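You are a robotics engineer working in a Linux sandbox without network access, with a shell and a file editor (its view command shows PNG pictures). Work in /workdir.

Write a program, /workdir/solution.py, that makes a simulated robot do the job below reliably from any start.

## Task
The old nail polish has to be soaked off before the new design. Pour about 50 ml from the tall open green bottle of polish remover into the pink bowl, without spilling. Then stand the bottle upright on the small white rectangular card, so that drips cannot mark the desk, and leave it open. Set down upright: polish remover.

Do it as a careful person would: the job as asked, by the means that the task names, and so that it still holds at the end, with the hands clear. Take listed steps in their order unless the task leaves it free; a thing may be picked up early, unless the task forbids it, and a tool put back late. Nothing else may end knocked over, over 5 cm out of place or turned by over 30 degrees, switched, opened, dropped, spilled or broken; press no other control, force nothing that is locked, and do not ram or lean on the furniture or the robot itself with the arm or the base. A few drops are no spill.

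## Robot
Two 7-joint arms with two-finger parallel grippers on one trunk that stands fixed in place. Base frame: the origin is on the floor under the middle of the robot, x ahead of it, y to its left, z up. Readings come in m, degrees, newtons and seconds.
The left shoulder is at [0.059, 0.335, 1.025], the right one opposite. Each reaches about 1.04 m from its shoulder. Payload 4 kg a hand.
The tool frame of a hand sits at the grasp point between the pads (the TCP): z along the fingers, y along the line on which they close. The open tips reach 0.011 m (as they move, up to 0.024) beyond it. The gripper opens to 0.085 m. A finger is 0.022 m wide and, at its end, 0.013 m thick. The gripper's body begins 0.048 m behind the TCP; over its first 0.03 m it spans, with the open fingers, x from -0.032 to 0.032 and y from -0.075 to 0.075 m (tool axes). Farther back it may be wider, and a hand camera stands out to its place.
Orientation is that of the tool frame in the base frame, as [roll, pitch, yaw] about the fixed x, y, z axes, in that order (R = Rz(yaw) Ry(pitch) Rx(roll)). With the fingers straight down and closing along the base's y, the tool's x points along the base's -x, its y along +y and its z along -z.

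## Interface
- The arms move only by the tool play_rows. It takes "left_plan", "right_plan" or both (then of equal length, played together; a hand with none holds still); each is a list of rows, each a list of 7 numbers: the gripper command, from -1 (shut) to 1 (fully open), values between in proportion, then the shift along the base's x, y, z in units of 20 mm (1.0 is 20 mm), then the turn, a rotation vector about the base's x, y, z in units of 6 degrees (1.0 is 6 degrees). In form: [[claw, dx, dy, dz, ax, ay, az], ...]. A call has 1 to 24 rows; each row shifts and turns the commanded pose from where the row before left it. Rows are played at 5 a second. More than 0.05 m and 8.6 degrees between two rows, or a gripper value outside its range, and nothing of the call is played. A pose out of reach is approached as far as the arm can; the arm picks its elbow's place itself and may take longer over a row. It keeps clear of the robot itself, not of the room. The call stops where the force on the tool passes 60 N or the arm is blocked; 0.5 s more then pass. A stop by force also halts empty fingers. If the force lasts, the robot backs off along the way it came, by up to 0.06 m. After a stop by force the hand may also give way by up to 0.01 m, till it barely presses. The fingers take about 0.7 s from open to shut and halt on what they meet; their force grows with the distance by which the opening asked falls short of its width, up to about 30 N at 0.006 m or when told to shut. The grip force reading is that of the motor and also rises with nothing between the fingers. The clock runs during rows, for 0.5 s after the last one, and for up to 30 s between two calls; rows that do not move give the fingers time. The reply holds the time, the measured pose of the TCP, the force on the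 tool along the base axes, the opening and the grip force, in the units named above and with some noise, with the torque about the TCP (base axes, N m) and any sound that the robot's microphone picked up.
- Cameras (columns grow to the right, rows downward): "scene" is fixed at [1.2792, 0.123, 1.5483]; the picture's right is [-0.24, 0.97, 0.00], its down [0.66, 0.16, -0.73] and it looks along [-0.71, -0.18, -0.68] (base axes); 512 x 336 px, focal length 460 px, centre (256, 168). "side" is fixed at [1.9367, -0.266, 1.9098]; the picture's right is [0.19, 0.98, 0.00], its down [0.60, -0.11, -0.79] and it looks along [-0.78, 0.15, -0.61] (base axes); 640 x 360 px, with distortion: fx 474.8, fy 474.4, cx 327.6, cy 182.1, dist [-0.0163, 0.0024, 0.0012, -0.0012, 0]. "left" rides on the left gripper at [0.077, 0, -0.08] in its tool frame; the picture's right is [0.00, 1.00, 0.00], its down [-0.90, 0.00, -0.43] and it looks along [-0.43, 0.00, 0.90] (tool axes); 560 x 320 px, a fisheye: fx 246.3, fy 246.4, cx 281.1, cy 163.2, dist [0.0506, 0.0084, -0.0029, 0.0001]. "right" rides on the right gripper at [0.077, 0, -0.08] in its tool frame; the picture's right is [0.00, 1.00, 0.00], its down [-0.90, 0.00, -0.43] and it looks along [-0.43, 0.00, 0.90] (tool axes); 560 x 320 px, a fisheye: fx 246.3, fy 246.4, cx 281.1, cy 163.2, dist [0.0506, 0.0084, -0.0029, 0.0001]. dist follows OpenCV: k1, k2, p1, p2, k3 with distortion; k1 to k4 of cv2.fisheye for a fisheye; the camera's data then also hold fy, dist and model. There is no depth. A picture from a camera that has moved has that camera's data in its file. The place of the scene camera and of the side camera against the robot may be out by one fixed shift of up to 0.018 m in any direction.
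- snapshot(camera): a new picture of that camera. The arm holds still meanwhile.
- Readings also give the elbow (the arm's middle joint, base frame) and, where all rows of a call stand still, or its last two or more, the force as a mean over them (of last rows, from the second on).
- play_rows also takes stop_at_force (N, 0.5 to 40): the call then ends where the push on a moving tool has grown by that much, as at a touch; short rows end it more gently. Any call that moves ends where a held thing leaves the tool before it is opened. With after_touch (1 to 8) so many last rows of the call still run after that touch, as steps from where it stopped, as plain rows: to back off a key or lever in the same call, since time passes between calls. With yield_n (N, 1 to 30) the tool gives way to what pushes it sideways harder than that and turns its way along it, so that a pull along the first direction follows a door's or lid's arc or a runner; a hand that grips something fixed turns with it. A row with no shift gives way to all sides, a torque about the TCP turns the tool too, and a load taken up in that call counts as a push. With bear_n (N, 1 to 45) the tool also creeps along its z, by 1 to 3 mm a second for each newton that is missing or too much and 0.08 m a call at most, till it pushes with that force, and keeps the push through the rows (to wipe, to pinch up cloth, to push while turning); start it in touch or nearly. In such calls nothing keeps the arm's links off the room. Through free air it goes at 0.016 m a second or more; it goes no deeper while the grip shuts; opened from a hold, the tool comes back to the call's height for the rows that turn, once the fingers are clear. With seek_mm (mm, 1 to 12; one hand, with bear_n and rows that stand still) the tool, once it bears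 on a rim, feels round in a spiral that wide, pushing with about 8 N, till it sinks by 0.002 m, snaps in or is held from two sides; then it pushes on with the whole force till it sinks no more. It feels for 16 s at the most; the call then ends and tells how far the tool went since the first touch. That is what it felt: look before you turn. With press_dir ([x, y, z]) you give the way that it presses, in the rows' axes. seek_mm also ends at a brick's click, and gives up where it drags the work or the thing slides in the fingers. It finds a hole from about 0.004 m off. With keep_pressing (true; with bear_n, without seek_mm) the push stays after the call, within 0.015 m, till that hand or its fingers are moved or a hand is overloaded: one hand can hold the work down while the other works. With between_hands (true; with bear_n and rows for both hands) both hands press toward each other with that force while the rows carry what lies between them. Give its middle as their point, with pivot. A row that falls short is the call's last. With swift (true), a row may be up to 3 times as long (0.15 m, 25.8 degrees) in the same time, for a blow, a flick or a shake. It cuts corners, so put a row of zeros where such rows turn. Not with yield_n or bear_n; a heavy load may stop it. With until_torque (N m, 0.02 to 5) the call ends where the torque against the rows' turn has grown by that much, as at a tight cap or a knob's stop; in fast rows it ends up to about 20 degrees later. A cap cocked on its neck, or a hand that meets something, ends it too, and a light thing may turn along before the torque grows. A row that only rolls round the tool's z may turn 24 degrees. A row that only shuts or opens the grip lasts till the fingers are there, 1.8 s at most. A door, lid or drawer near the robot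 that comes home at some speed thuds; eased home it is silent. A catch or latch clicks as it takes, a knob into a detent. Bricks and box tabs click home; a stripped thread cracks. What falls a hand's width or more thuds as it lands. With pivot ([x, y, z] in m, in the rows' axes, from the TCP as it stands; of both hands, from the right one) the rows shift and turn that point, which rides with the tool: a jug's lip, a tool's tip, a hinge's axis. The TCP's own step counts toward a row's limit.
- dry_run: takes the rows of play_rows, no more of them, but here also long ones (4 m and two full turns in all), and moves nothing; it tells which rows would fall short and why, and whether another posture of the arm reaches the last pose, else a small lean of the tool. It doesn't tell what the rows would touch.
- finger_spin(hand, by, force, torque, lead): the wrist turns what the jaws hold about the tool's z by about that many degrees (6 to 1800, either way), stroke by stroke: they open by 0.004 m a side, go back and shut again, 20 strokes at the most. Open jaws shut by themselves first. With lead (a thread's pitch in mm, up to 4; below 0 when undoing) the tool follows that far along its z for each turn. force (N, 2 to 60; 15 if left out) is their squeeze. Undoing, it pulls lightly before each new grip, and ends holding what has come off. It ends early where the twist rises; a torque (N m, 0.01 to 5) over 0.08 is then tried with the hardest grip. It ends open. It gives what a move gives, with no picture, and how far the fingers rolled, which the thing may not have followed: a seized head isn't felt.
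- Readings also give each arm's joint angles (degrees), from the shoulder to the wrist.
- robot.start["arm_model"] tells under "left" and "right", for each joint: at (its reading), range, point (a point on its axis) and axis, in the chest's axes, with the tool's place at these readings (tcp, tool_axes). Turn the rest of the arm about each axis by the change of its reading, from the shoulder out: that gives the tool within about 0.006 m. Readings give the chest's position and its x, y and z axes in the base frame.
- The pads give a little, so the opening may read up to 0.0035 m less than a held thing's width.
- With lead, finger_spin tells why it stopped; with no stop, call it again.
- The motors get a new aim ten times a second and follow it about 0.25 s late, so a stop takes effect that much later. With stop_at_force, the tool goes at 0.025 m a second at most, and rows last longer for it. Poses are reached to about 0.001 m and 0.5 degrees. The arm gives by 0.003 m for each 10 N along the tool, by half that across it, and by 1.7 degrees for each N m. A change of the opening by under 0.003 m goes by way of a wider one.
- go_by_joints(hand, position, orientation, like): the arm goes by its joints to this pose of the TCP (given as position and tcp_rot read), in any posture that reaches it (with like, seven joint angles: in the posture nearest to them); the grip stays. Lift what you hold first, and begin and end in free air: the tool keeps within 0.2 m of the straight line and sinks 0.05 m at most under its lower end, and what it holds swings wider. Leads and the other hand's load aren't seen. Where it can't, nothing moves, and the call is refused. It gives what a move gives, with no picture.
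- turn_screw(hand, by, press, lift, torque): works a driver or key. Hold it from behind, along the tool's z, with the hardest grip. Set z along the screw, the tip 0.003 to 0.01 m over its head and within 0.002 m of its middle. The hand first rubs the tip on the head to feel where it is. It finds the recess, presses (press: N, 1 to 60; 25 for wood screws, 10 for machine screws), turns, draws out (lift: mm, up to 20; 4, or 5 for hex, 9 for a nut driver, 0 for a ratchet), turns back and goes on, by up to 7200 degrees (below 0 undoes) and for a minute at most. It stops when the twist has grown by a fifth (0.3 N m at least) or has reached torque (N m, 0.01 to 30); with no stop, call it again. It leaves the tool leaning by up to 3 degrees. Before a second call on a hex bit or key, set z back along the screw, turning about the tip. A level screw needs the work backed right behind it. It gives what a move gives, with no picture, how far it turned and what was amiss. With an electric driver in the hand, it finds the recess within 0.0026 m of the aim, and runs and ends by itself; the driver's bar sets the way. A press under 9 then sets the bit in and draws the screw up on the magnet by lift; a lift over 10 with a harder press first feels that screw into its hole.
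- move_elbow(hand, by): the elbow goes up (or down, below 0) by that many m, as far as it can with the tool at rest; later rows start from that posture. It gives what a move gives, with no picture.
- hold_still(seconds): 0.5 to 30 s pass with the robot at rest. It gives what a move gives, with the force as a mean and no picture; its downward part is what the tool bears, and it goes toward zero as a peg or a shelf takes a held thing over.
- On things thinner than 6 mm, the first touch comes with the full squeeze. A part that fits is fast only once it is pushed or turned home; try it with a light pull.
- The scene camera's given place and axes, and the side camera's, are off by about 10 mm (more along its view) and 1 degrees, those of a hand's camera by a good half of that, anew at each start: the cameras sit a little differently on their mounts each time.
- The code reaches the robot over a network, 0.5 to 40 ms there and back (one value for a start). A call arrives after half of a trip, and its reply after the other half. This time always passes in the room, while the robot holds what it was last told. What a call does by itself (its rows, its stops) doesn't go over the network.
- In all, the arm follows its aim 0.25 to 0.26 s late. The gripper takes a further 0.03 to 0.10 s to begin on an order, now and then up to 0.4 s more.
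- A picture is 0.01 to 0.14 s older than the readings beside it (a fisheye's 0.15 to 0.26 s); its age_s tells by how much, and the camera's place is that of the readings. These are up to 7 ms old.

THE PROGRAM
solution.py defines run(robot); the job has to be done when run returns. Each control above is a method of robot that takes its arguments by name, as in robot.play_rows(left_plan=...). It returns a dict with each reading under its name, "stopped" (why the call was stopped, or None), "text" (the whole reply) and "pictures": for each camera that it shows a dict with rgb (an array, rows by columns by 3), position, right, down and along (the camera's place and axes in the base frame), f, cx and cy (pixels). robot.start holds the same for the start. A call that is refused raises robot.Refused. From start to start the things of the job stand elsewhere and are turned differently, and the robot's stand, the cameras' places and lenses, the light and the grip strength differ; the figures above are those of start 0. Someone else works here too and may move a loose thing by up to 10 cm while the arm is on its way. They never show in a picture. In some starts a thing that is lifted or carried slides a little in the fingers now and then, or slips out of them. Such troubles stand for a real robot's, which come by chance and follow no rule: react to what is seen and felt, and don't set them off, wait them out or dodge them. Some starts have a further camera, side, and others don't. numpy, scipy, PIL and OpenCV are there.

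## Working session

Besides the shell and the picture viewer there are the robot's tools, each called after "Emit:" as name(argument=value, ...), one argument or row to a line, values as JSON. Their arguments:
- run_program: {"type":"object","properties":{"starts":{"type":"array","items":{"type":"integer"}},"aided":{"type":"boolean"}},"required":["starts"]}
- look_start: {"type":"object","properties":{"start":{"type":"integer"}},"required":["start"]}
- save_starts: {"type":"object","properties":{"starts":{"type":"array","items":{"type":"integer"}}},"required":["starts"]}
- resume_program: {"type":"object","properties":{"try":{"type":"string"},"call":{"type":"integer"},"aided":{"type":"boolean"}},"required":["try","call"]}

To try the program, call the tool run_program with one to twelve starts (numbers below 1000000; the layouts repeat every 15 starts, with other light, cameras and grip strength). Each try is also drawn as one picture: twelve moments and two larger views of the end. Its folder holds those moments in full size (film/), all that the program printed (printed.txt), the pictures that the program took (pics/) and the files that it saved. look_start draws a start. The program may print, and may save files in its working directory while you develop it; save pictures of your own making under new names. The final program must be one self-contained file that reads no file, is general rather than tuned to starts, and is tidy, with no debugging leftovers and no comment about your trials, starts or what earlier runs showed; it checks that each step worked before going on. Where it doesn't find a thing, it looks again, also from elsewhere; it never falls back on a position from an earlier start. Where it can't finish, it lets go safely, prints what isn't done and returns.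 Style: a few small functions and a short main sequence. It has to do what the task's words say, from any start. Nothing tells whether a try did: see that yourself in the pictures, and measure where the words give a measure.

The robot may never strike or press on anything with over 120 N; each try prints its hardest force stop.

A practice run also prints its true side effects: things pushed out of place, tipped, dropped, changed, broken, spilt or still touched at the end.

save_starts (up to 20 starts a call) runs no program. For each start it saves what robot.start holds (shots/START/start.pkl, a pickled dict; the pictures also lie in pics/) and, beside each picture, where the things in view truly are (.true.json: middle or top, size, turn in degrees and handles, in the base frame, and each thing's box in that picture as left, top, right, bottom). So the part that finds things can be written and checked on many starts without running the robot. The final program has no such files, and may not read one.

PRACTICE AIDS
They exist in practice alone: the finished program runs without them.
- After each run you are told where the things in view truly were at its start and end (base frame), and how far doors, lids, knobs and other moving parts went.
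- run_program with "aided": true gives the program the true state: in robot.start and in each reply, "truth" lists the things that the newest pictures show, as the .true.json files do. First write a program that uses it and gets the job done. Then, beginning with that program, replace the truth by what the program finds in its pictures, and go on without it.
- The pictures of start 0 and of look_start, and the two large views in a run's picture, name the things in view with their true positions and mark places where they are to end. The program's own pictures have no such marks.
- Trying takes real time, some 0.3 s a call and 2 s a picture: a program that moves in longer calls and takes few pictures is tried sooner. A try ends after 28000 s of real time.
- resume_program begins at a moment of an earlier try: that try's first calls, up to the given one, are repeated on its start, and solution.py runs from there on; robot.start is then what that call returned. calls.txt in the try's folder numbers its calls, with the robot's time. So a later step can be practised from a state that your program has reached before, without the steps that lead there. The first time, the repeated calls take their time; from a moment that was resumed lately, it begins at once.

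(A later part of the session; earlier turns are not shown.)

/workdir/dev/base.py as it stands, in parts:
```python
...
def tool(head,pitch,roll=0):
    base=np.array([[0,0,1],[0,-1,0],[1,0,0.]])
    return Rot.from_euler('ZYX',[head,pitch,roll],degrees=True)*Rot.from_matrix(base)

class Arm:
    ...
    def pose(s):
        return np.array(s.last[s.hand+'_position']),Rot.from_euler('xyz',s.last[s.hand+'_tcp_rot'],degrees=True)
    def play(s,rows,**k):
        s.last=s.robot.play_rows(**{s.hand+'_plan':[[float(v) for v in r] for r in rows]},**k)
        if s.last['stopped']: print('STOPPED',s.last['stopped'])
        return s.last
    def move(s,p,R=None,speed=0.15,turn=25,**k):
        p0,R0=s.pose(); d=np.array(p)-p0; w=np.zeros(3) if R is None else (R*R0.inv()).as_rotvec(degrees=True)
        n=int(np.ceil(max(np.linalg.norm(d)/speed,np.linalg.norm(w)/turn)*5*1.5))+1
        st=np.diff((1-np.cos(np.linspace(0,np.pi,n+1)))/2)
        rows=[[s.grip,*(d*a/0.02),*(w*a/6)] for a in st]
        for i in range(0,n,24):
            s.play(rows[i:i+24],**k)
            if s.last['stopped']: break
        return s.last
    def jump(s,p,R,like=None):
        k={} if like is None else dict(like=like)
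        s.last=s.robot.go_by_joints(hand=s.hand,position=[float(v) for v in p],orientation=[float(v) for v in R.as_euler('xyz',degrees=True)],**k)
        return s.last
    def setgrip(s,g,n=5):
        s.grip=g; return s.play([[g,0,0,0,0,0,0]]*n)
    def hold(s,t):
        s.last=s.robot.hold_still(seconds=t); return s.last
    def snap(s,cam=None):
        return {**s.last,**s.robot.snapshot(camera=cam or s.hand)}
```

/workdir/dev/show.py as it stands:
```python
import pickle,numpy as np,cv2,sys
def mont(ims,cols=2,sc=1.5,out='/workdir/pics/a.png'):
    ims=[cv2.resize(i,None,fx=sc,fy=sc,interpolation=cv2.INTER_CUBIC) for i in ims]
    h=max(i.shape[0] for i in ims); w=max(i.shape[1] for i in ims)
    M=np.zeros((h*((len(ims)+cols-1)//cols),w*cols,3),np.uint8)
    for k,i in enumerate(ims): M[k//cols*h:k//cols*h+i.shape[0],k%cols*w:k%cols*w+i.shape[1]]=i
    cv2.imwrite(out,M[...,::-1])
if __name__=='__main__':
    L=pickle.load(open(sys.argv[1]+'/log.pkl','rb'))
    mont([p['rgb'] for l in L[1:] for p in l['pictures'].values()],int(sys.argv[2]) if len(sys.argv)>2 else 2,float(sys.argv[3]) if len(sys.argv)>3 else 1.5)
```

View /workdir/pics/a.png

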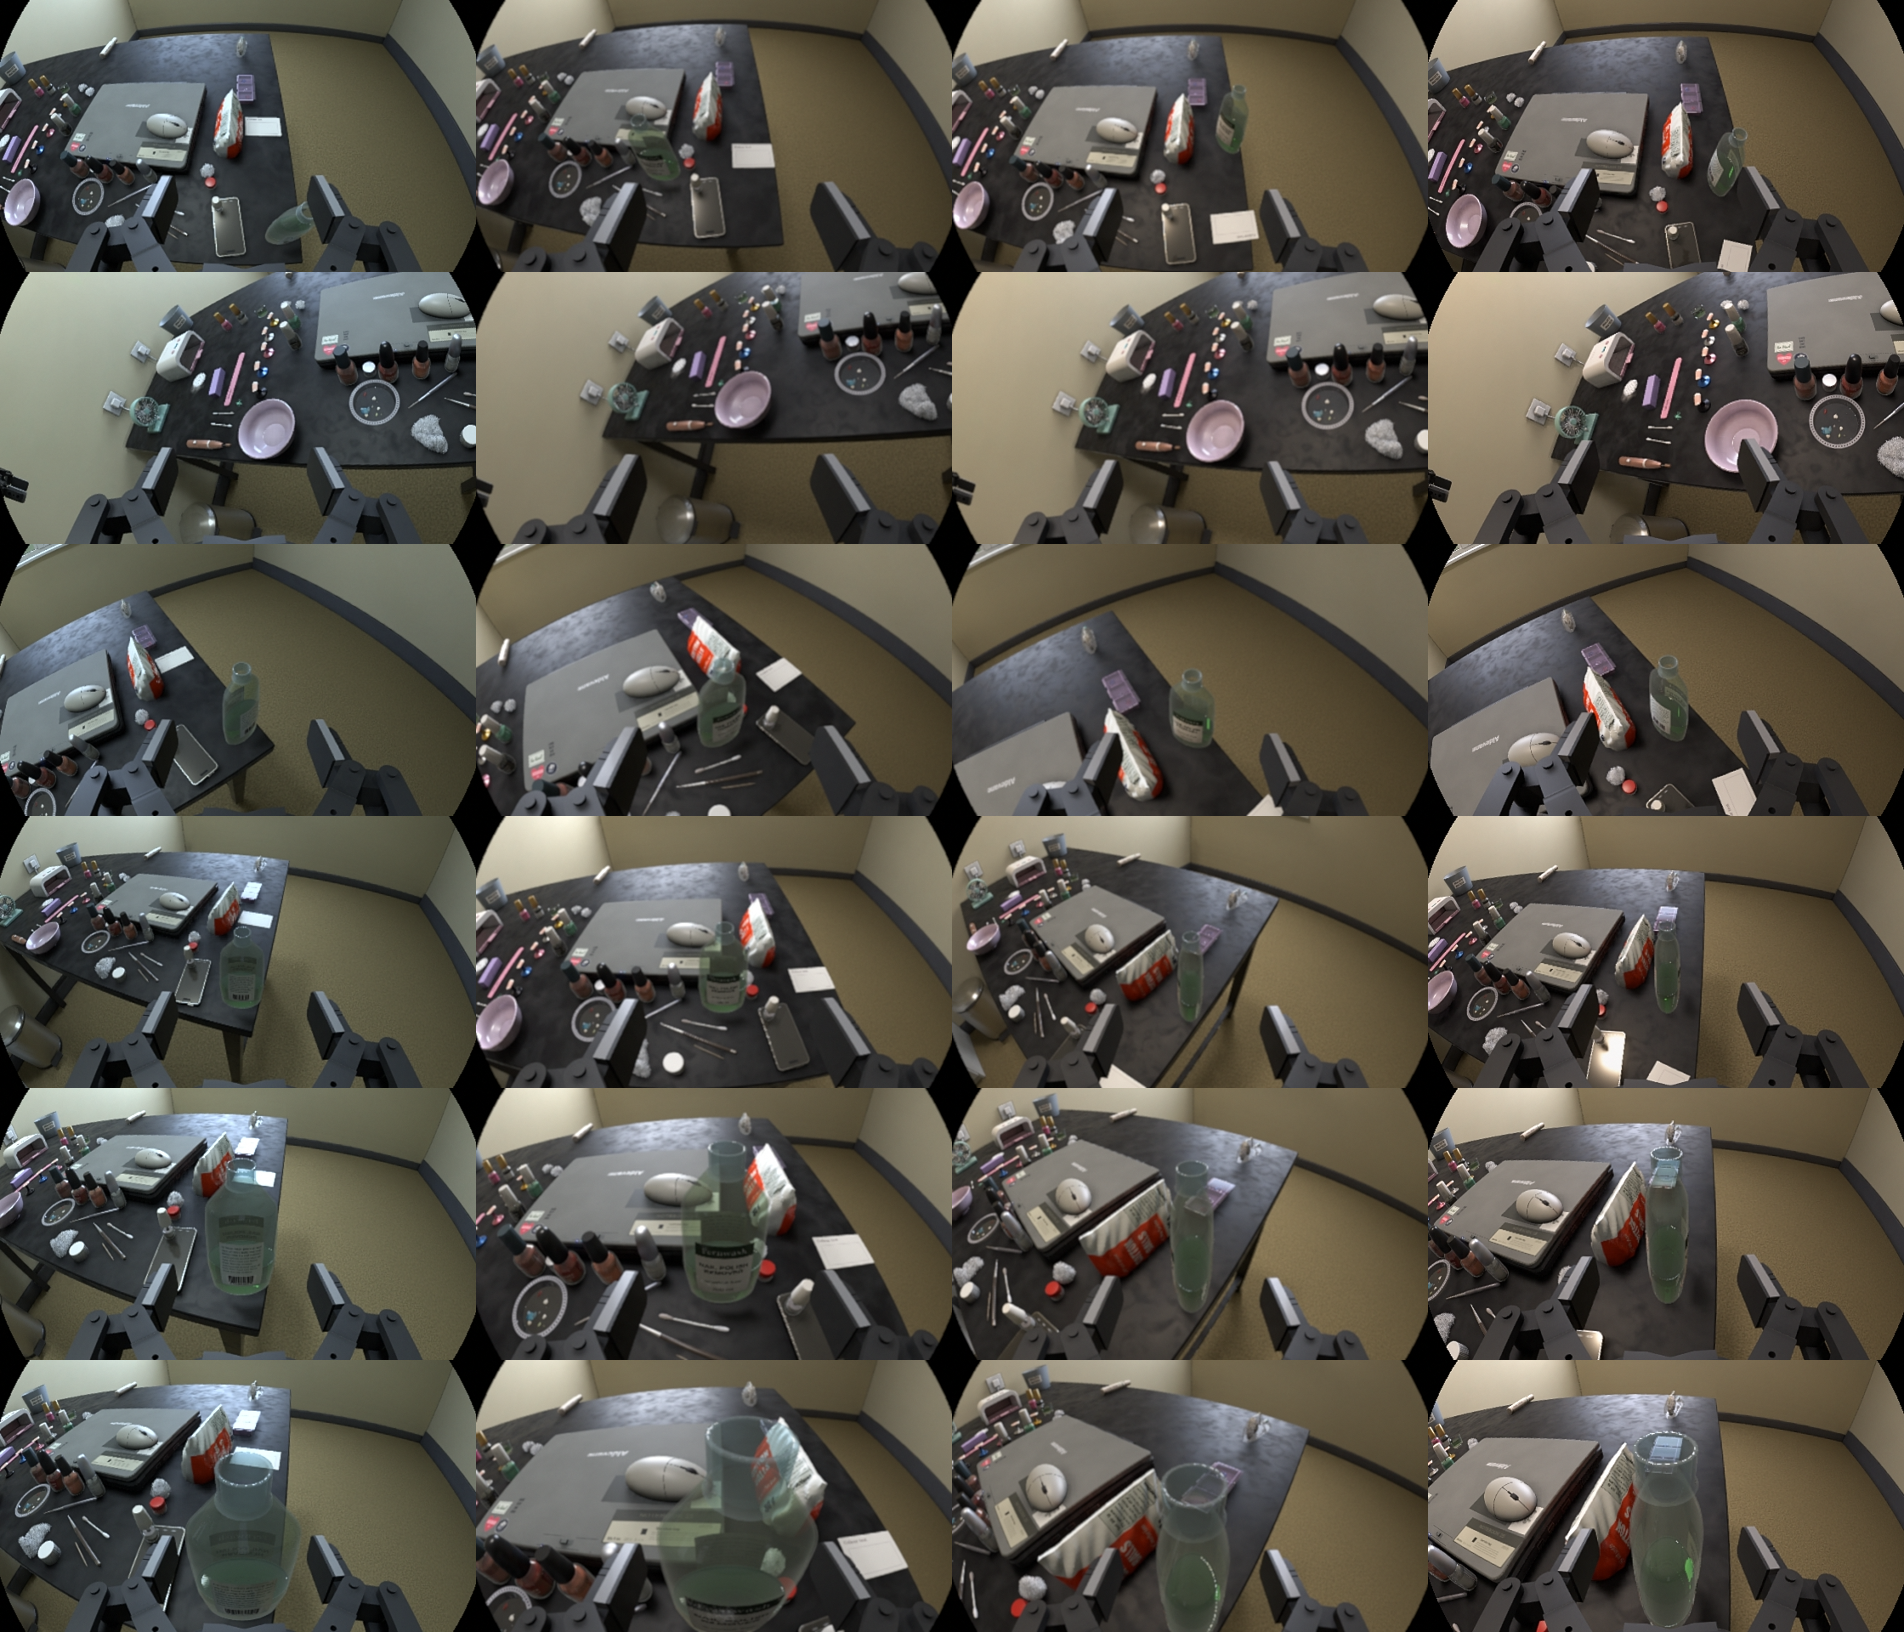

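```bash
cd /workdir/dev; cat > v0.py <<'E'
import itertools,pickle,glob,time
import cv2, numpy as np
from scipy.optimize import least_squares, minimize
from scipy.ndimage import map_coordinates
from scipy.spatial.transform import Rotation as Rot
np.set_printoptions(precision=4,suppress=True,linewidth=200)
class View:
    def __init__(s,pic,reading,mount=np.zeros(6)):
        s.rgb=pic['rgb']; s.K=np.array([[pic['f'],0,pic['cx']],[0,pic.get('fy',pic['f']),pic['cy']],[0,0,1]]); s.D=np.array(pic['dist'],float)
        A=np.array([pic['right'],pic['down'],pic['along']]).T
        s.A0=Rot.from_matrix(A).as_matrix(); s.c0=np.array(pic['position']); s.set(mount)
        s.tcp=np.array(reading['right_position']); s.tool=Rot.from_euler('xyz',reading['right_tcp_rot'],degrees=True)
        s.reading=reading
    def set(s,m):
        s.c=s.c0+s.A0@m[:3]; s.A=s.A0@Rot.from_rotvec(m[3:]).as_matrix()
    def project(s,P):
        q=(P-s.c)@s.A; r=np.hypot(q[...,0],q[...,1])+1e-9; t=np.minimum(np.arctan2(r,q[...,2]),1.6); t2=t*t
        d=t*(1+t2*(s.D[0]+t2*(s.D[1]+t2*(s.D[2]+t2*s.D[3]))))
        return q[...,:2]*(d/r)[...,None]*[s.K[0,0],s.K[1,1]]+s.K[:2,2]-OFF
    def rays(s,uv):
        n=cv2.fisheye.undistortPoints((np.asarray(uv,float)+OFF).reshape(-1,1,2),s.K,s.D)[:,0]
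        n=np.c_[n,np.ones(len(n))]; return n/np.linalg.norm(n,axis=1,keepdims=True)
OFF=0.0
def feats(v):
    g=cv2.cvtColor(v.rgb,cv2.COLOR_RGB2GRAY)
    g=(255*(g/255.)**.6).astype(np.uint8)
    k,d=cv2.SIFT_create(1500,contrastThreshold=0.015,enable_precise_upscale=True).detectAndCompute(g,None)
    uv=np.array([p.pt for p in k]); d=np.sqrt(d/d.sum(1,keepdims=True)); ok=np.linalg.norm(uv-v.K[:2,2],axis=1)<270
    return uv[ok],d[ok]
def calibrate(views,verbose=False):
    F=[feats(v) for v in views]; rows=[]
    for i,j in itertools.combinations(range(len(views)),2):
        ms=[m for m,n in cv2.BFMatcher().knnMatch(F[i][1],F[j][1],k=2) if m.distance<.8*n.distance]
        if not ms: continue
        a=F[i][0][[m.queryIdx for m in ms]]; b=F[j][0][[m.trainIdx for m in ms]]; ok=np.linalg.norm(a-b,axis=1)>4
        if ok.any(): rows.append((i,j,views[i].rays(a[ok]),views[j].rays(b[ok])))
    def misses(m):
        for v in views: v.set(m)
        out=[]
        for i,j,a,b in rows:
            a=a@views[i].A.T; b=b@views[j].A.T; t=views[j].c-views[i].c
            na,nb=np.cross(t,a),np.cross(t,b)
            out.append(250*(na*b).sum(1)/np.sqrt((na*na).sum(1)+(nb*nb).sum(1)))
        return np.concatenate(out)
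    m=np.zeros(6); sig=np.array([.008]*3+[.012]*3)
    for sc in (8,3,1,.5):
        keep=np.abs(misses(m))<3*sc
        r=least_squares(lambda m:np.r_[misses(m)[keep],.4*m/sig],m,loss='cauchy',f_scale=sc,x_scale=sig); m=r.x
    e=misses(m)
    if verbose: print('n',len(e),'in',(abs(e)<1).sum(),'med',np.median(abs(e[abs(e)<1.5])).round(2),'mount',(m[:3]*1000).round(1),np.degrees(m[3:]).round(2),'sd',(np.sqrt(np.diag(np.linalg.inv(r.jac.T@r.jac)))*.4*np.r_[[1000]*3,[57.3]*3]).round(2))
    return m
def truth(r,n): return next((t for t in r['truth'] if t['name'].startswith(n)),None)
def load(run):
    L=pickle.load(open(run+'/log.pkl','rb')); V=[]
    for l in L:
        if 'right' in l['pictures']:
            v=View(l['pictures']['right'],l); v.tag=l.get('tag','start'); V.append(v)
    return V
if __name__=='__main__':
    for run in sorted(glob.glob('../runs/007*')):
        V=load(run); print(run); t=time.time()
        calibrate(V[:6],True); print(time.time()-t); calibrate(V[1:6],True); calibrate(V[:3],True);calibrate(V[6:],True); calibrate(V,True)
E
python v0.py
```

```text
../runs/007_start11
n 837 in 364 med 0.25 mount [ 0.1  4.2 -5.3] [-0.59  0.03  0.64] sd [0.3  0.5  0.92 0.05 0.03 0.03]
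1.1458208560943604
n 577 in 254 med 0.22 mount [-1.1  3.6 -5.5] [-0.74  0.21  0.63] sd [0.69 1.6  1.41 0.08 0.08 0.03]
n 190 in 105 med 0.2 mount [ 0.5  4.5 -6.6] [-0.53  0.04  0.79] sd [ 0.74  2.   10.77  0.07  0.04  0.13]
n 1079 in 679 med 0.22 mount [ 0.8  4.1 -8. ] [-0.46  0.18  0.87] sd [0.33 1.39 1.25 0.04 0.05 0.06]
n 4027 in 2071 med 0.28 mount [-0.   4.  -5.9] [-0.61  0.09  0.74] sd [0.21 0.24 0.32 0.02 0.02 0.02]
../runs/007_start2
n 885 in 482 med 0.22 mount [ -0.5  -1.  -17.3] [-0.21 -0.4   0.15] sd [0.32 0.52 0.51 0.04 0.02 0.02]
0.8965625762939453
n 635 in 360 med 0.21 mount [ -1.1   3.1 -14.8] [-0.29 -0.41  0.2 ] sd [0.66 1.44 0.87 0.05 0.07 0.03]
n 199 in 128 med 0.22 mount [0.  1.6 2.4] [-0.27 -0.49 -0.2 ] sd [0.65 1.57 8.02 0.07 0.05 0.23]
n 1875 in 1347 med 0.27 mount [ -2.   -1.2 -15.6] [-0.31 -0.09  0.55] sd [0.39 1.47 1.43 0.03 0.04 0.06]
n 5230 in 3188 med 0.27 mount [ -0.9  -1.8 -18.4] [-0.3  -0.37  0.15] sd [0.18 0.23 0.31 0.02 0.02 0.02]
../runs/007_start5
n 789 in 406 med 0.37 mount [-5.4 -0.9 12. ] [-0.41 -0.67 -0.17] sd [0.34 0.58 0.57 0.05 0.03 0.03]
0.797187328338623
n 564 in 282 med 0.27 mount [-5.   0.4 14.6] [-0.4  -0.99 -0.04] sd [0.66 1.9  1.15 0.07 0.08 0.03]
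n 187 in 105 med 0.37 mount [-3.9 11.8 85.2] [-0.38 -1.06 -0.65] sd [ 0.57  1.96 16.12  0.04  0.08  0.31]
n 1451 in 928 med 0.29 mount [-5.2  0.6 14.4] [-0.31 -1.02 -0.59] sd [0.29 1.03 1.06 0.03 0.04 0.06]
n 4694 in 2778 med 0.32 mount [-5.9 -0.6 15.5] [-0.42 -0.65 -0.22] sd [0.16 0.27 0.34 0.02 0.02 0.02]
../runs/007_start8
n 858 in 501 med 0.24 mount [ 0.1 -7.7 -4.4] [-0.19 -0.13 -0.45] sd [0.32 0.45 0.4  0.03 0.03 0.02]
0.7334842681884766
n 633 in 367 med 0.23 mount [ 0.1 -5.8 -2.7] [-0.35 -0.13 -0.42] sd [0.58 1.53 0.87 0.05 0.07 0.03]
n 196 in 125 med 0.28 mount [ 1.1 -7.1  6.2] [-0.34 -0.36 -0.99] sd [ 0.68  2.08 10.    0.08  0.06  0.27]
n 1759 in 1278 med 0.22 mount [-3.3 -9.1 -5.2] [-0.23  0.16 -0.78] sd [0.58 1.81 1.53 0.04 0.05 0.07]
n 4342 in 2638 med 0.27 mount [-0.8 -8.3 -3.2] [-0.24 -0.04 -0.4 ] sd [0.21 0.31 0.34 0.02 0.02 0.01]
```

```bash
cd /workdir/dev; cat > ov.py <<'E'
from v0 import *
from show import mont
PROF=np.array([[0,.033,.017],[.006,.037,.0205],[.06,.037,.0205],[.11,.036,.02],[.125,.032,.018],[.14,.02,.014],[.147,.012,.012],[.165,.012,.012]])
ims=[]
for s,tags in ((2,['p08','p0']),(8,['c-35','p08']),(11,['p08','p0']),(5,['p08','c35'])):
    V=load(f'../runs/007_start{s}'); calibrate(V[:-1]); b=truth(V[0].reading,'polish remover b')
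    for v in V:
        if v.tag not in tags: continue
        R=Rot.from_euler('z',b['yaw'],degrees=True); o=np.array([*b['centre'][:2],.75]); t=np.linspace(0,2*np.pi,40)
        P=np.concatenate([np.c_[a*np.cos(t),bb*np.sin(t),z+0*t] for z,a,bb in PROF]); uv=v.project(R.apply(P)+o)
        lo,hi=uv.min(0),uv.max(0); c=(lo+hi)/2; k=min(700/(hi[1]-lo[1]+16),440/(hi[0]-lo[0]+16))
        M=np.array([[k,0,225-k*c[0]],[0,k,350-k*c[1]]]); im=cv2.warpAffine((255*(v.rgb/255.)**.65).astype(np.uint8),M,(450,700),flags=cv2.INTER_CUBIC)
        for p in uv@M[:,:2].T+M[:,2]: cv2.circle(im,tuple(p.round().astype(int)),1,(255,0,0),-1)
        ims.append(im)
mont(ims,4,1)
E
python ov.py
```

```text
(no output)
```

View /workdir/pics/a.png

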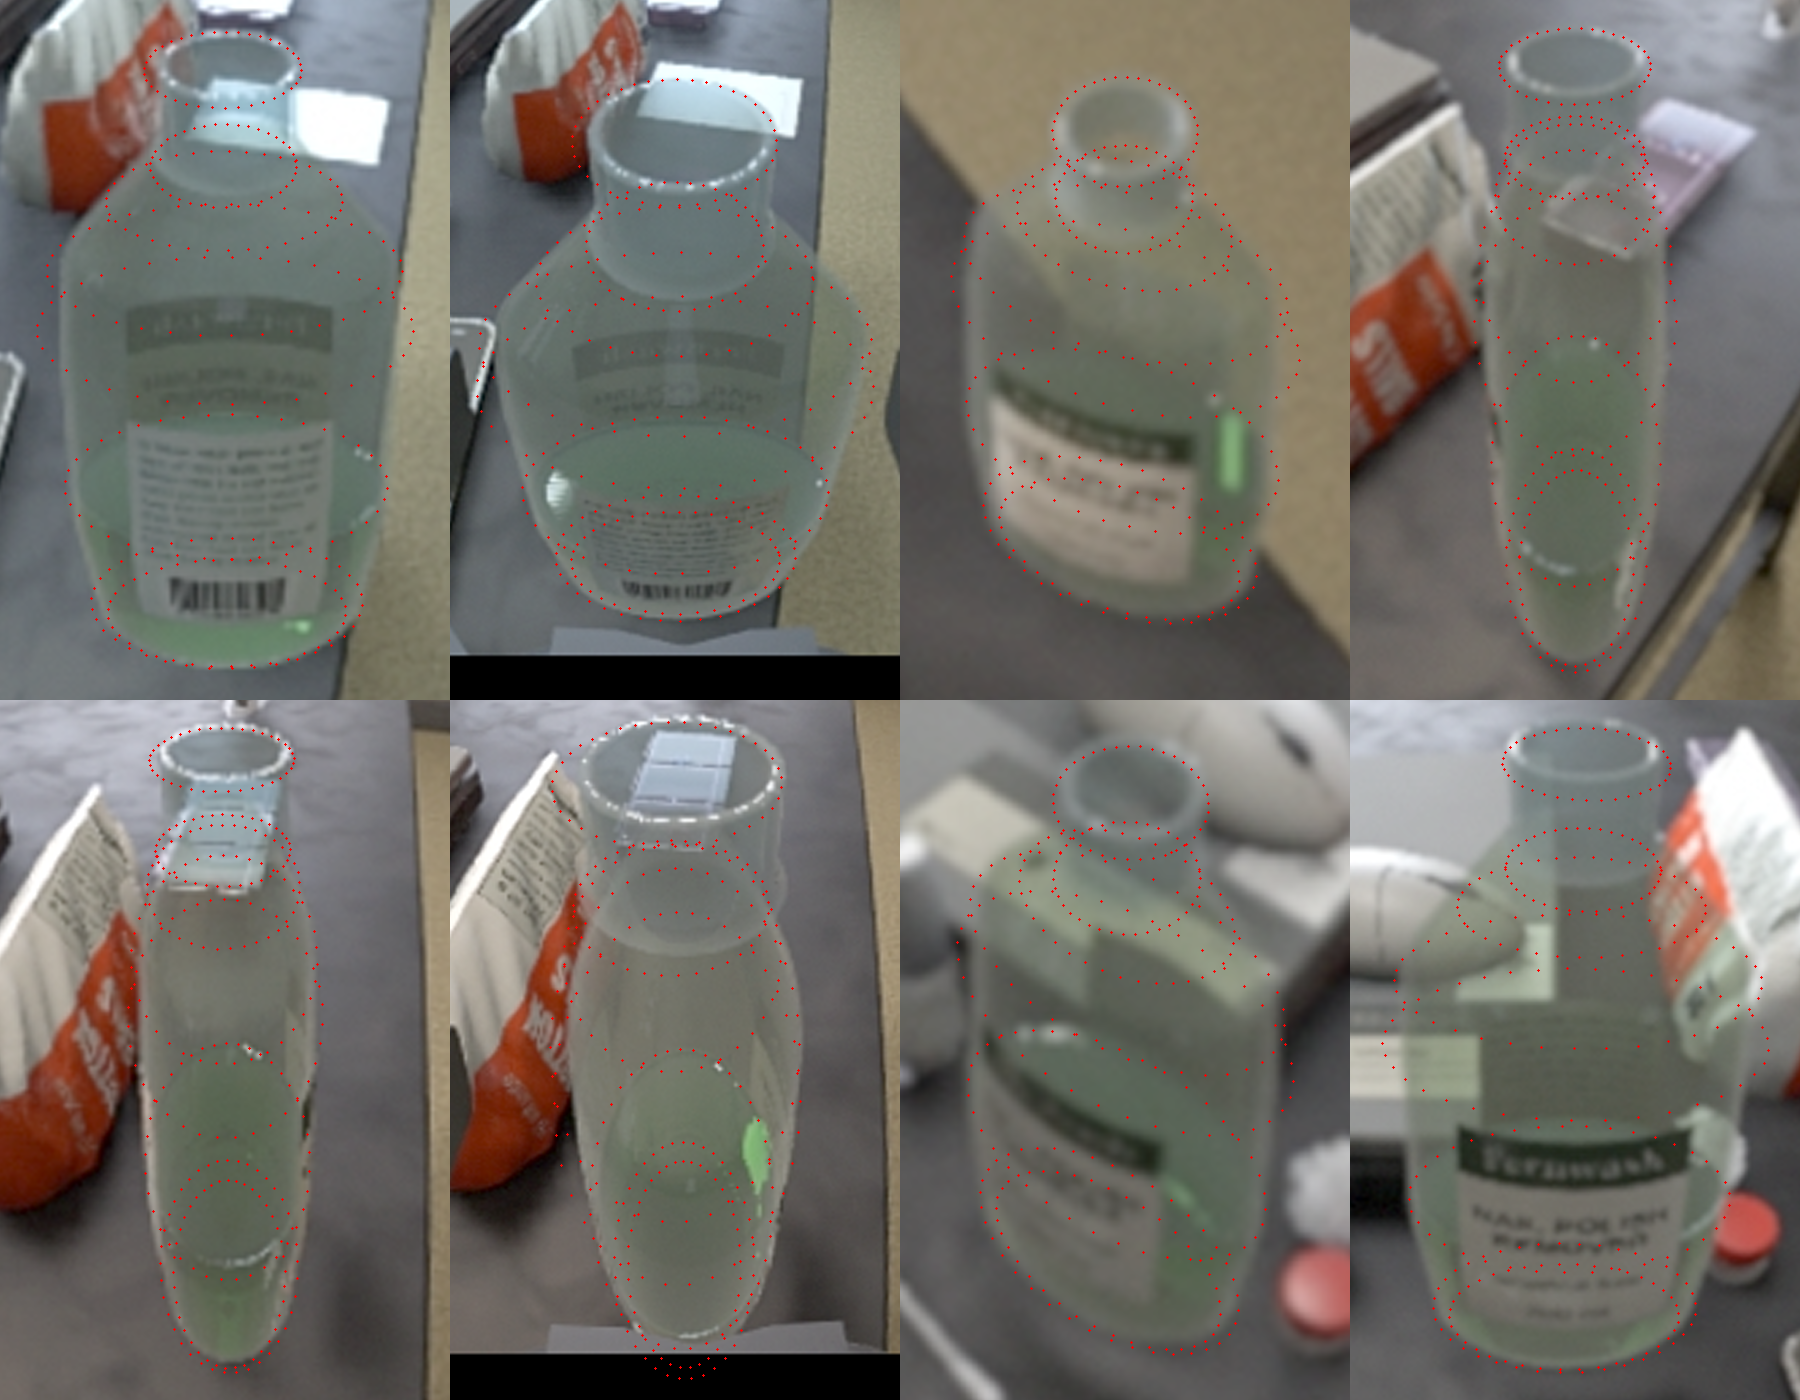

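```bash
cd /workdir/dev; python - <<'E'
s=open('base.py').read()
s=s.replace("        for i in range(0,n,24):","        rows+=[[s.grip,0,0,0,0,0,0]]*2; n+=2\n        for i in range(0,n,24):")
open('base.py','w').write(s)
E
cat > e5.py <<'E'
def truth(r,n): return next((t for t in r['truth'] if t['name'].startswith(n)),None)
def run(robot):
    log=[robot.start]
    try: go(robot,log)
    finally: pickle.dump(log,open('log.pkl','wb'))
def go(robot,log):
    a=Arm(robot); l=Arm(robot,'left'); T={}
    def note(r):
        for n in ('polish remover b','soaking','colour'):
            t=truth(r,n)
            if t:
                if n in T and n!='polish remover b' and np.linalg.norm(np.subtract(t['centre'],T[n]['centre']))>.004: print('MOVED',n,t['centre'])
                T[n]=t
    def shot(tag,quiet=False):
        r=a.snap(); r['tag']=tag; log.append(r); note(r)
        if not quiet: print(tag,r['time'],r['right_position'],np.round(r['right_joint angles']),r['right_elbow'][2])
    def rel():
        b=T['polish remover b']; p,R=a.pose(); print('   inhand',R.inv().apply(np.array(b['centre'])-p).round(3),b['tilt'],b['yaw'],a.last['right_finger_gap'])
    note(robot.start)
    l.move((0.42,0.58,1.08),speed=.22)
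    a.jump((.6,-.28,1.04),tool(0,30),like=[15,12,7,133,-12,-25,5]); shot('v1')
    a.move((.66,-.5,1.04),tool(40,40),speed=.22,turn=35); shot('v2')
    a.move((.66,0,1.04),tool(-30,35),speed=.22,turn=35); shot('v3')
    a.move((.55,.1,1.02),tool(30,25,30),speed=.22,turn=35); shot('v4')
    a.jump((.6,-.28,1.04),tool(0,30),like=[15,12,7,133,-12,-25,5])
    P=20
    for k in range(4):
        b=T['polish remover b']
        head=(b['yaw']+45)%90-45; g=np.array([*b['centre'][:2],0.85])
        if k==0:
            dh=head-40*np.sign(head); a.move(g-0.12*tool(dh,0).apply([0,0,1])+[0,0,.13],tool(dh,25),speed=.22,turn=35); shot('c')
        R=tool(head,P); f=R.apply([0,0,1]); a.grip=1
        a.move(g-0.13*f+[0,0,.07],R,speed=.22,turn=35); shot('p16')
        a.move(g-0.08*f,R); shot('p08')
        if np.linalg.norm(g[:2]-T['polish remover b']['centre'][:2])>.003: print('MOVED bottle',T['polish remover b']); continue
        a.move(g-.002*f,R,speed=.08); shot('p0')
        a.setgrip(-1,7); print('gap',a.last['right_finger_gap'],a.last['right_gripper_force']); shot('grip',1); rel()
        a.move(g-.002*f+[0,0,.12],R,speed=.1); shot('lift'); rel()
        if a.last['right_finger_gap']>.03: break
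        a.setgrip(1); a.move(a.pose()[0]-.1*f)
    up=np.array([0,0,1.]); H=42
    mouth=tool(H,P).inv().apply(.065*up)
    def at(phi,z):
        R=tool(H,P,phi); m=R.apply(mouth); ax=m/.065; dn=ax*ax[2]-up; dn/=np.linalg.norm(dn)+1e-9
        p=np.array(T['soaking']['centre'])-m*.92-.011*dn; p[2]=z; return p,R
    p,R=at(50,.96); a.move(p-[.03,0,0],tool(H,P),speed=.15); shot('carry'); rel()
    a.move(*at(50,.94),speed=.1); shot('pre'); rel()
    a.move(*at(80,.89),speed=.1); shot('pre2'); rel()
    r=a.hold(30); print('W',r['right_mean force'])
    for phi in np.arange(84,102,1.5):
        a.move(*at(phi,.88),speed=.05,turn=8); a.hold(2); r=a.hold(10); shot('pour%.1f'%phi,1)
        print(phi,round(np.degrees(np.arccos(a.pose()[1].apply(mouth/.065)[2])),1),T['polish remover b']['tilt'],r['right_mean force'][2])
    shot('end'); rel()
    a.move(*at(50,.94),speed=.1); shot('post'); r=a.hold(30); print('W',r['right_mean force'])
    a.move(at(50,.97)[0],tool(H,P),speed=.1); shot('upright'); rel()
    a.move(np.array([.7,-.2,.97]),tool(0,P),speed=.15); shot('back'); rel()
    c=T['colour']; off=(b['yaw']-head)
    h=np.clip((c['yaw']-off+90)%180-90,-45,45); R=tool(h,P); f=R.apply([0,0,1]); g=np.array([*c['centre'][:2],.85])
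    a.move(g+[0,0,.12]-.1*tool(h,0).apply([0,0,1]),R); shot('cardlook'); rel()
    g=np.array([*T['colour']['centre'][:2],.85])
    a.move(g+[0,0,.12],R); shot('above'); rel()
    a.move(g+[0,0,.03],R); shot('low'); rel()
    a.play([[-1,0,0,-.1,0,0,0]]*20,stop_at_force=3); print(a.last['right_position'],a.last['right_contact_force']); shot('touch'); rel()
    a.setgrip(1); a.move(a.pose()[0]-.1*f,speed=.08); shot('released'); a.move(a.pose()[0]+[0,0,.1])
E
cat base.py e5.py > ../solution.py
```

```text
(no output)
```

Emit:
run_program(
  starts=[2,11],
  aided=true,
)

```text
start 2: the program ran to its end; ended at 352 s after 115 calls; force stops 0; side effects: none; picture: runs/008_start2/film.png
truly, at the start (base frame, m): polish remover bottle middle [0.681, -0.326, 0.832], turned 102.0 degrees; soaking bowl middle [0.68, 0.28, 0.773], turned 163.0 degrees; colour test card middle [0.929, -0.301, 0.75], turned -91.0 degrees; top coat brush cap middle [0.728, -0.207, 0.79], turned 170.0 degrees; mobile phone middle [0.695, -0.225, 0.756], turned -172.0 degrees; top coat bottle middle [0.728, -0.207, 0.78], turned 170.0 degrees; cotton wad middle [0.668, 0.0, 0.757]; remover cap middle [0.66, -0.06, 0.759], turned -90.0 degrees; dotting tool middle [0.702, -0.092, 0.753], turned 65.0 degrees; used cotton swab middle [0.724, -0.104, 0.753], turned 75.0 degrees; red glitter pot lid middle [0.779, -0.188, 0.763], turned -90.0 degrees; clear palette dish middle [0.732, 0.089, 0.756], turned 161.0 degrees
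truly, at the end (base frame, m): polish remover bottle middle [0.934, -0.303, 0.833], turned 75.0 degrees; soaking bowl middle [0.68, 0.28, 0.773], turned 163.0 degrees; colour test card middle [0.929, -0.301, 0.75], turned -91.0 degrees; top coat brush cap middle [0.728, -0.207, 0.79], turned 170.0 degrees; cotton ball bag middle [0.91, -0.223, 0.778]; top coat bottle middle [0.728, -0.207, 0.78], turned 170.0 degrees; cotton ball middle [0.804, -0.18, 0.764]; red glitter pot lid middle [0.779, -0.188, 0.763], turned -90.0 degrees; mouse wheel middle [0.891, -0.109, 0.801], turned to 0.0 degrees (shut 0.0, open 360.0); mobile phone middle [0.695, -0.225, 0.756], turned -172.0 degrees; red rhinestone lid middle [1.021, -0.263, 0.765], turned to -0.0 degrees (shut 0.0, open 110.0); computer mouse middle [0.898, -0.082, 0.8], turned -106.0 degrees; white polish brush cap middle [0.788, -0.06, 0.792], turned 180.0 degrees; silver rhinestone lid middle [1.055, -0.263, 0.765], turned to -0.0 degrees (shut 0.0, open 110.0); rhinestone case middle [1.055, -0.26, 0.757], turned -90.0 degrees; used cotton swab middle [0.724, -0.104, 0.753], turned 75.0 degrees
truly, parts that move: dial turns from 0 (shut) to 355 (open) degrees: 0 at the start, 0 to 0 on the way, 0 at the end; electric file switch slides from 0 (shut) to 9 (open) mm: 0 at the start, 0 to 0 on the way, 0 at the end; phone wake button slides from 0 (shut) to 1 (open) mm: -0 at the start, -0 to -0 on the way, -0 at the end; mouse wheel turns from 0 (shut) to 360 (open) degrees: 0 at the start, 0 to 0 on the way, 0 at the end; sanding bit turns from 0 (shut) to 360 (open) degrees: 0 at the start, 0 to 0 on the way, 0 at the end; red rhinestone lid turns from 0 (shut) to 110 (open) degrees: -0 at the start, -0 to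 -0 on the way, -0 at the end; silver rhinestone lid turns from 0 (shut) to 110 (open) degrees: -0 at the start, -0 to -0 on the way, -0 at the end; blue rhinestone lid turns from 0 (shut) to 110 (open) degrees: -0 at the start, -0 to -0 on the way, -0 at the end
 remover bottle', 'centre': [0.695, -0.337, 0.832], 'size': [0.074, 0.041, 0.165], 'yaw': 90.0, 'tilt': 0, 'foot_top_z': [0.75, 0.915]}
p16 56.8 [0.5827, -0.3393, 0.9455] [-53.  80. -85. 145. -21. -84.  80.] 1.1072
p08 58.8 [0.6199, -0.3371, 0.8769] [-48.  90. -75. 138.  -9. -88.  80.] 1.0322
p0 61.5 [0.6935, -0.3368, 0.8503] [-46.  91. -73. 124.  -7. -76.  81.] 1.0192
gap 0.0672 35.6
   inhand [-0.016 -0.     0.008] 0 90.0 0.0672
lift 67.0 [0.6934, -0.3369, 0.9715] [-48.  76. -86. 124. -28. -73.  84.] 1.1334
   inhand [-0.016  0.     0.008] 1 90.0 0.0672
carry 75.5 [0.6221, 0.3228, 0.9585] [ 22.  82. -82.  76. -29. -56.  96.] 1.0859
   inhand [-0.025 -0.     0.008] 3 126.0 0.0645
pre 79.8 [0.6528, 0.3226, 0.9402] [ 22.  94. -99.  72. -22. -57.  63.] 0.9994
   inhand [-0.025  0.     0.008] 46 101.0 0.0645
pre2 83.0 [0.6532, 0.3345, 0.89] [  26.  104. -109.   69.  -13.  -57.   40.] 0.9248
   inhand [-0.026  0.     0.007] 73 59.0 0.0645
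W [0.0, 0.03, -1.34]
84.0 78.0 77 -1.38
85.5 79.2 78 -1.3
87.0 80.7 79 -1.29
88.5 81.9 81 -1.4
90.0 83.4 82 -1.3
91.5 84.6 83 -1.31
93.0 86.2 85 -1.31
94.5 87.0 85 -1.22
96.0 88.6 87 -1.14
97.5 90.2 88 -1.0
99.0 90.9 89 -0.96
100.5 92.6 91 -0.82
end 288.7 [0.6598, 0.3357, 0.8798] [  27.  109. -117.   68.   -9.  -56.   25.] 0.8944
   inhand [-0.026 -0.     0.007] 91 15.0 0.0645
post 293.1 [0.6532, 0.3225, 0.9399] [ 22.  94. -99.  72. -22. -57.  63.] 1.0017
W [0.01, -0.04, -0.78]
upright 327.9 [0.6518, 0.3238, 0.971] [ 22.  81. -83.  71. -33. -51. 101.] 1.0906
   inhand [-0.026  0.001  0.008] 4 125.0 0.0645
back 335.0 [0.7002, -0.2004, 0.9698] [-25.  76. -84. 119. -29. -89.  78.] 1.13
   inhand [-0.028  0.001  0.007] 6 76.0 0.0623
cardlook 337.9 [0.8285, -0.2997, 0.9703] [-34.  78. -83.  98. -29. -62.  91.] 1.1137
   inhand [-0.028  0.     0.006] 6 75.0 0.0623
above 340.3 [0.9302, -0.3017, 0.97] [-27.  80. -81.  75. -33. -48. 100.] 1.1051
   inhand [-0.027  0.     0.007] 6 75.0 0.0623
low 342.4 [0.9295, -0.2998, 0.88] [-26.  89. -79.  75. -21. -48.  93.] 1.0373
   inhand [-0.028  0.001  0.006] 6 75.0 0.0623
STOPPED stopped in row 11 (right hand): the force on the tool changed by as much as was asked; the commanded pose now lies on the row's line, as far along as the tool got
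[0.9286, -0.3001, 0.8629] [1.0, -0.4, -0.2]
touch 345.2 [0.9286, -0.3001, 0.8629] [-26.  91. -79.  75. -18. -48.  93.] 1.023
   inhand [-0.028  0.001  0.006] 6 75.0 0.0623
released 350.1 [0.8336, -0.2982, 0.8966] [-34.  87. -80.  98. -18. -63.  88.] 1.0502

start 11: the program ran to its end; ended at 331 s after 99 calls; force stops 0; side effects: none; picture: runs/008_start11/film.png
truly, at the start (base frame, m): polish remover bottle middle [0.782, -0.348, 0.832], turned 9.0 degrees; soaking bowl middle [0.656, 0.188, 0.773], turned -92.0 degrees; colour test card middle [0.617, -0.362, 0.75], turned -18.0 degrees; top coat brush cap middle [0.678, -0.257, 0.79], turned 170.0 degrees; mobile phone middle [0.645, -0.275, 0.756], turned -172.0 degrees; top coat bottle middle [0.678, -0.257, 0.78], turned 170.0 degrees; dotting tool middle [0.652, -0.142, 0.753], turned 65.0 degrees; remover cap middle [0.61, -0.11, 0.759], turned -90.0 degrees; red glitter pot lid middle [0.729, -0.238, 0.763], turned -90.0 degrees; cotton ball middle [0.754, -0.23, 0.764]; white polish brush cap middle [0.738, -0.11, 0.792], turned 180.0 degrees; cotton wad middle [0.618, -0.05, 0.757]; white polish bottle middle [0.738, -0.11, 0.775], turned 180.0 degrees; liner brush middle [0.696, -0.067, 0.753], turned 120.0 degrees; coral polish brush cap middle [0.735, -0.052, 0.791], turned 180.0 degrees
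truly, at the end (base frame, m): polish remover bottle middle [0.619, -0.364, 0.833], turned -12.0 degrees; soaking bowl middle [0.656, 0.188, 0.773], turned -92.0 degrees; colour test card middle [0.617, -0.362, 0.75], turned -18.0 degrees; top coat brush cap middle [0.678, -0.257, 0.79], turned 170.0 degrees; mobile phone middle [0.645, -0.275, 0.756], turned -172.0 degrees; top coat bottle middle [0.678, -0.257, 0.78], turned 170.0 degrees; red glitter pot lid middle [0.729, -0.238, 0.763], turned -90.0 degrees; dotting tool middle [0.652, -0.142, 0.753], turned 65.0 degrees; cotton ball middle [0.754, -0.23, 0.764]; remover cap middle [0.61, -0.11, 0.759], turned -90.0 degrees; white polish brush cap middle [0.738, -0.11, 0.792], turned 180.0 degrees; white polish bottle middle [0.738, -0.11, 0.775], turned 180.0 degrees; cotton ball bag middle [0.86, -0.273, 0.778]; cotton wad middle [0.618, -0.05, 0.757]; liner brush middle [0.696, -0.067, 0.753], turned 120.0 degrees; coral polish brush cap middle [0.735, -0.052, 0.791], turned 180.0 degrees
truly, parts that move: fan rotor turns from 0 (shut) to 360 (open) degrees: -0 at the start, -0 to -0 on the way, -0 at the end; sanding bit turns from 0 (shut) to 360 (open) degrees: 0 at the start, 0 to 0 on the way, 0 at the end; mouse wheel turns from 0 (shut) to 360 (open) degrees: 0 at the start, 0 to 0 on the way, 0 at the end; red rhinestone lid turns from 0 (shut) to 110 (open) degrees: -0 at the start, -0 to -0 on the way, -0 at the end; silver rhinestone lid turns from 0 (shut) to 110 (open) degrees: -0 at the start, -0 to -0 on the way, -0 at the end; laptop latch slides from 0 (shut) to 6 (open) mm: 0 at the start, 0 to 0 on the way, 0 at the end; phone wake button slides from 0 (shut) to 1 (open) mm: -0 at the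 start, -0 to -0 on the way, -0 at the end
0 [0.5493, 0.0999, 1.0193] [ 87.  35.  55. 117.  12. -24. -70.] 1.3642
c 36.5 [0.6792, -0.2862, 0.9793] [ 45.  37.  27. 110. -83. -37.  35.] 1.3594
p16 39.8 [0.6611, -0.3668, 0.9645] [-20.  34.  -6. 129.  26. -53.  -4.] 1.3702
p08 41.9 [0.7076, -0.3585, 0.8772] [-15.  50.  -5. 122.  21. -61.   1.] 1.2905
p0 44.6 [0.7797, -0.3484, 0.8519] [-12.  57.  -6. 108.  19. -54.  -0.] 1.2567
gap 0.0374 20.5
   inhand [-0.017  0.     0.009] 0 9.0 0.0374
lift 50.1 [0.7808, -0.349, 0.9702] [-15.  41.  -9. 108.  22. -39.  -6.] 1.339
   inhand [-0.017  0.     0.009] 0 9.0 0.0374
carry 58.0 [0.5982, 0.2304, 0.9588] [ 42.  46. -11.  98. -16. -35.  18.] 1.3178
   inhand [-0.026  0.     0.009] 1 48.0 0.0362
pre 62.3 [0.6277, 0.2307, 0.9398] [ 28.  54. -30.  93. -20. -38. -13.] 1.2747
   inhand [-0.027 -0.001  0.009] 47 30.0 0.0362
pre2 65.4 [0.6301, 0.242, 0.8909] [ 23.  65. -41.  91. -19. -45. -32.] 1.2102
   inhand [-0.029  0.001  0.01 ] 71 22.0 0.0356
W [-0.01, 0.02, -1.33]
84.0 77.8 75 -1.44
85.5 79.5 76 -1.34
87.0 80.3 77 -1.35
88.5 82.2 79 -1.4
90.0 83.3 80 -1.37
91.5 84.4 81 -1.47
93.0 85.9 83 -1.38
94.5 87.2 84 -1.46
96.0 88.7 85 -1.36
97.5 89.9 87 -1.23
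99.0 91.0 88 -1.15
100.5 92.8 89 -0.87
end 271.0 [0.6364, 0.245, 0.8799] [ 20.  70. -49.  89. -19. -47. -44.] 1.1728
   inhand [-0.028  0.     0.01 ] 89 18.0 0.0356
post 275.3 [0.6283, 0.2302, 0.9397] [ 28.  54. -30.  93. -20. -38. -13.] 1.2731
W [-0.01, -0.02, -0.89]
upright 310.2 [0.6269, 0.2307, 0.9705] [ 40.  47. -10.  93. -13. -31.  16.] 1.3139
   inhand [-0.033  0.001  0.011] 3 49.0 0.035
back 316.2 [0.7021, -0.1991, 0.9701] [ 23.  36.   3. 120. -25. -47.   9.] 1.3647
   inhand [-0.036  0.001  0.012] 3 6.0 0.0348
cardlook 318.9 [0.5571, -0.3046, 0.9711] [ 18.  31.  -9. 145. -42. -70.   7.] 1.3849
   inhand [-0.036 -0.     0.012] 3 -9.0 0.0348
above 321.1 [0.6176, -0.362, 0.9692] [  8.  32.  -4. 136. -33. -61.   9.] 1.3823
   inhand [-0.036  0.001  0.012] 3 -12.0 0.0348
low 323.2 [0.6164, -0.3626, 0.8803] [  8.  50.  -4. 137. -29. -77.  -0.] 1.2981
   inhand [-0.037 -0.     0.012] 3 -12.0 0.0348
STOPPED stopped in row 6 (right hand): the force on the tool changed by as much as was asked; the commanded pose now lies on the row's line, as far along as the tool got
[0.6168, -0.362, 0.8729] [-0.7, 0.5, 0.4]
touch 325.0 [0.6168, -0.362, 0.8729] [  8.  51.  -4. 136. -29. -78.  -1.] 1.2884
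   inhand [-0.037  0.001  0.012] 3 -12.0 0.0348
released 329.1 [0.564, -0.3456, 0.8926] [  4.  51. -19. 145. -36. -90.   4.] 1.2935
```

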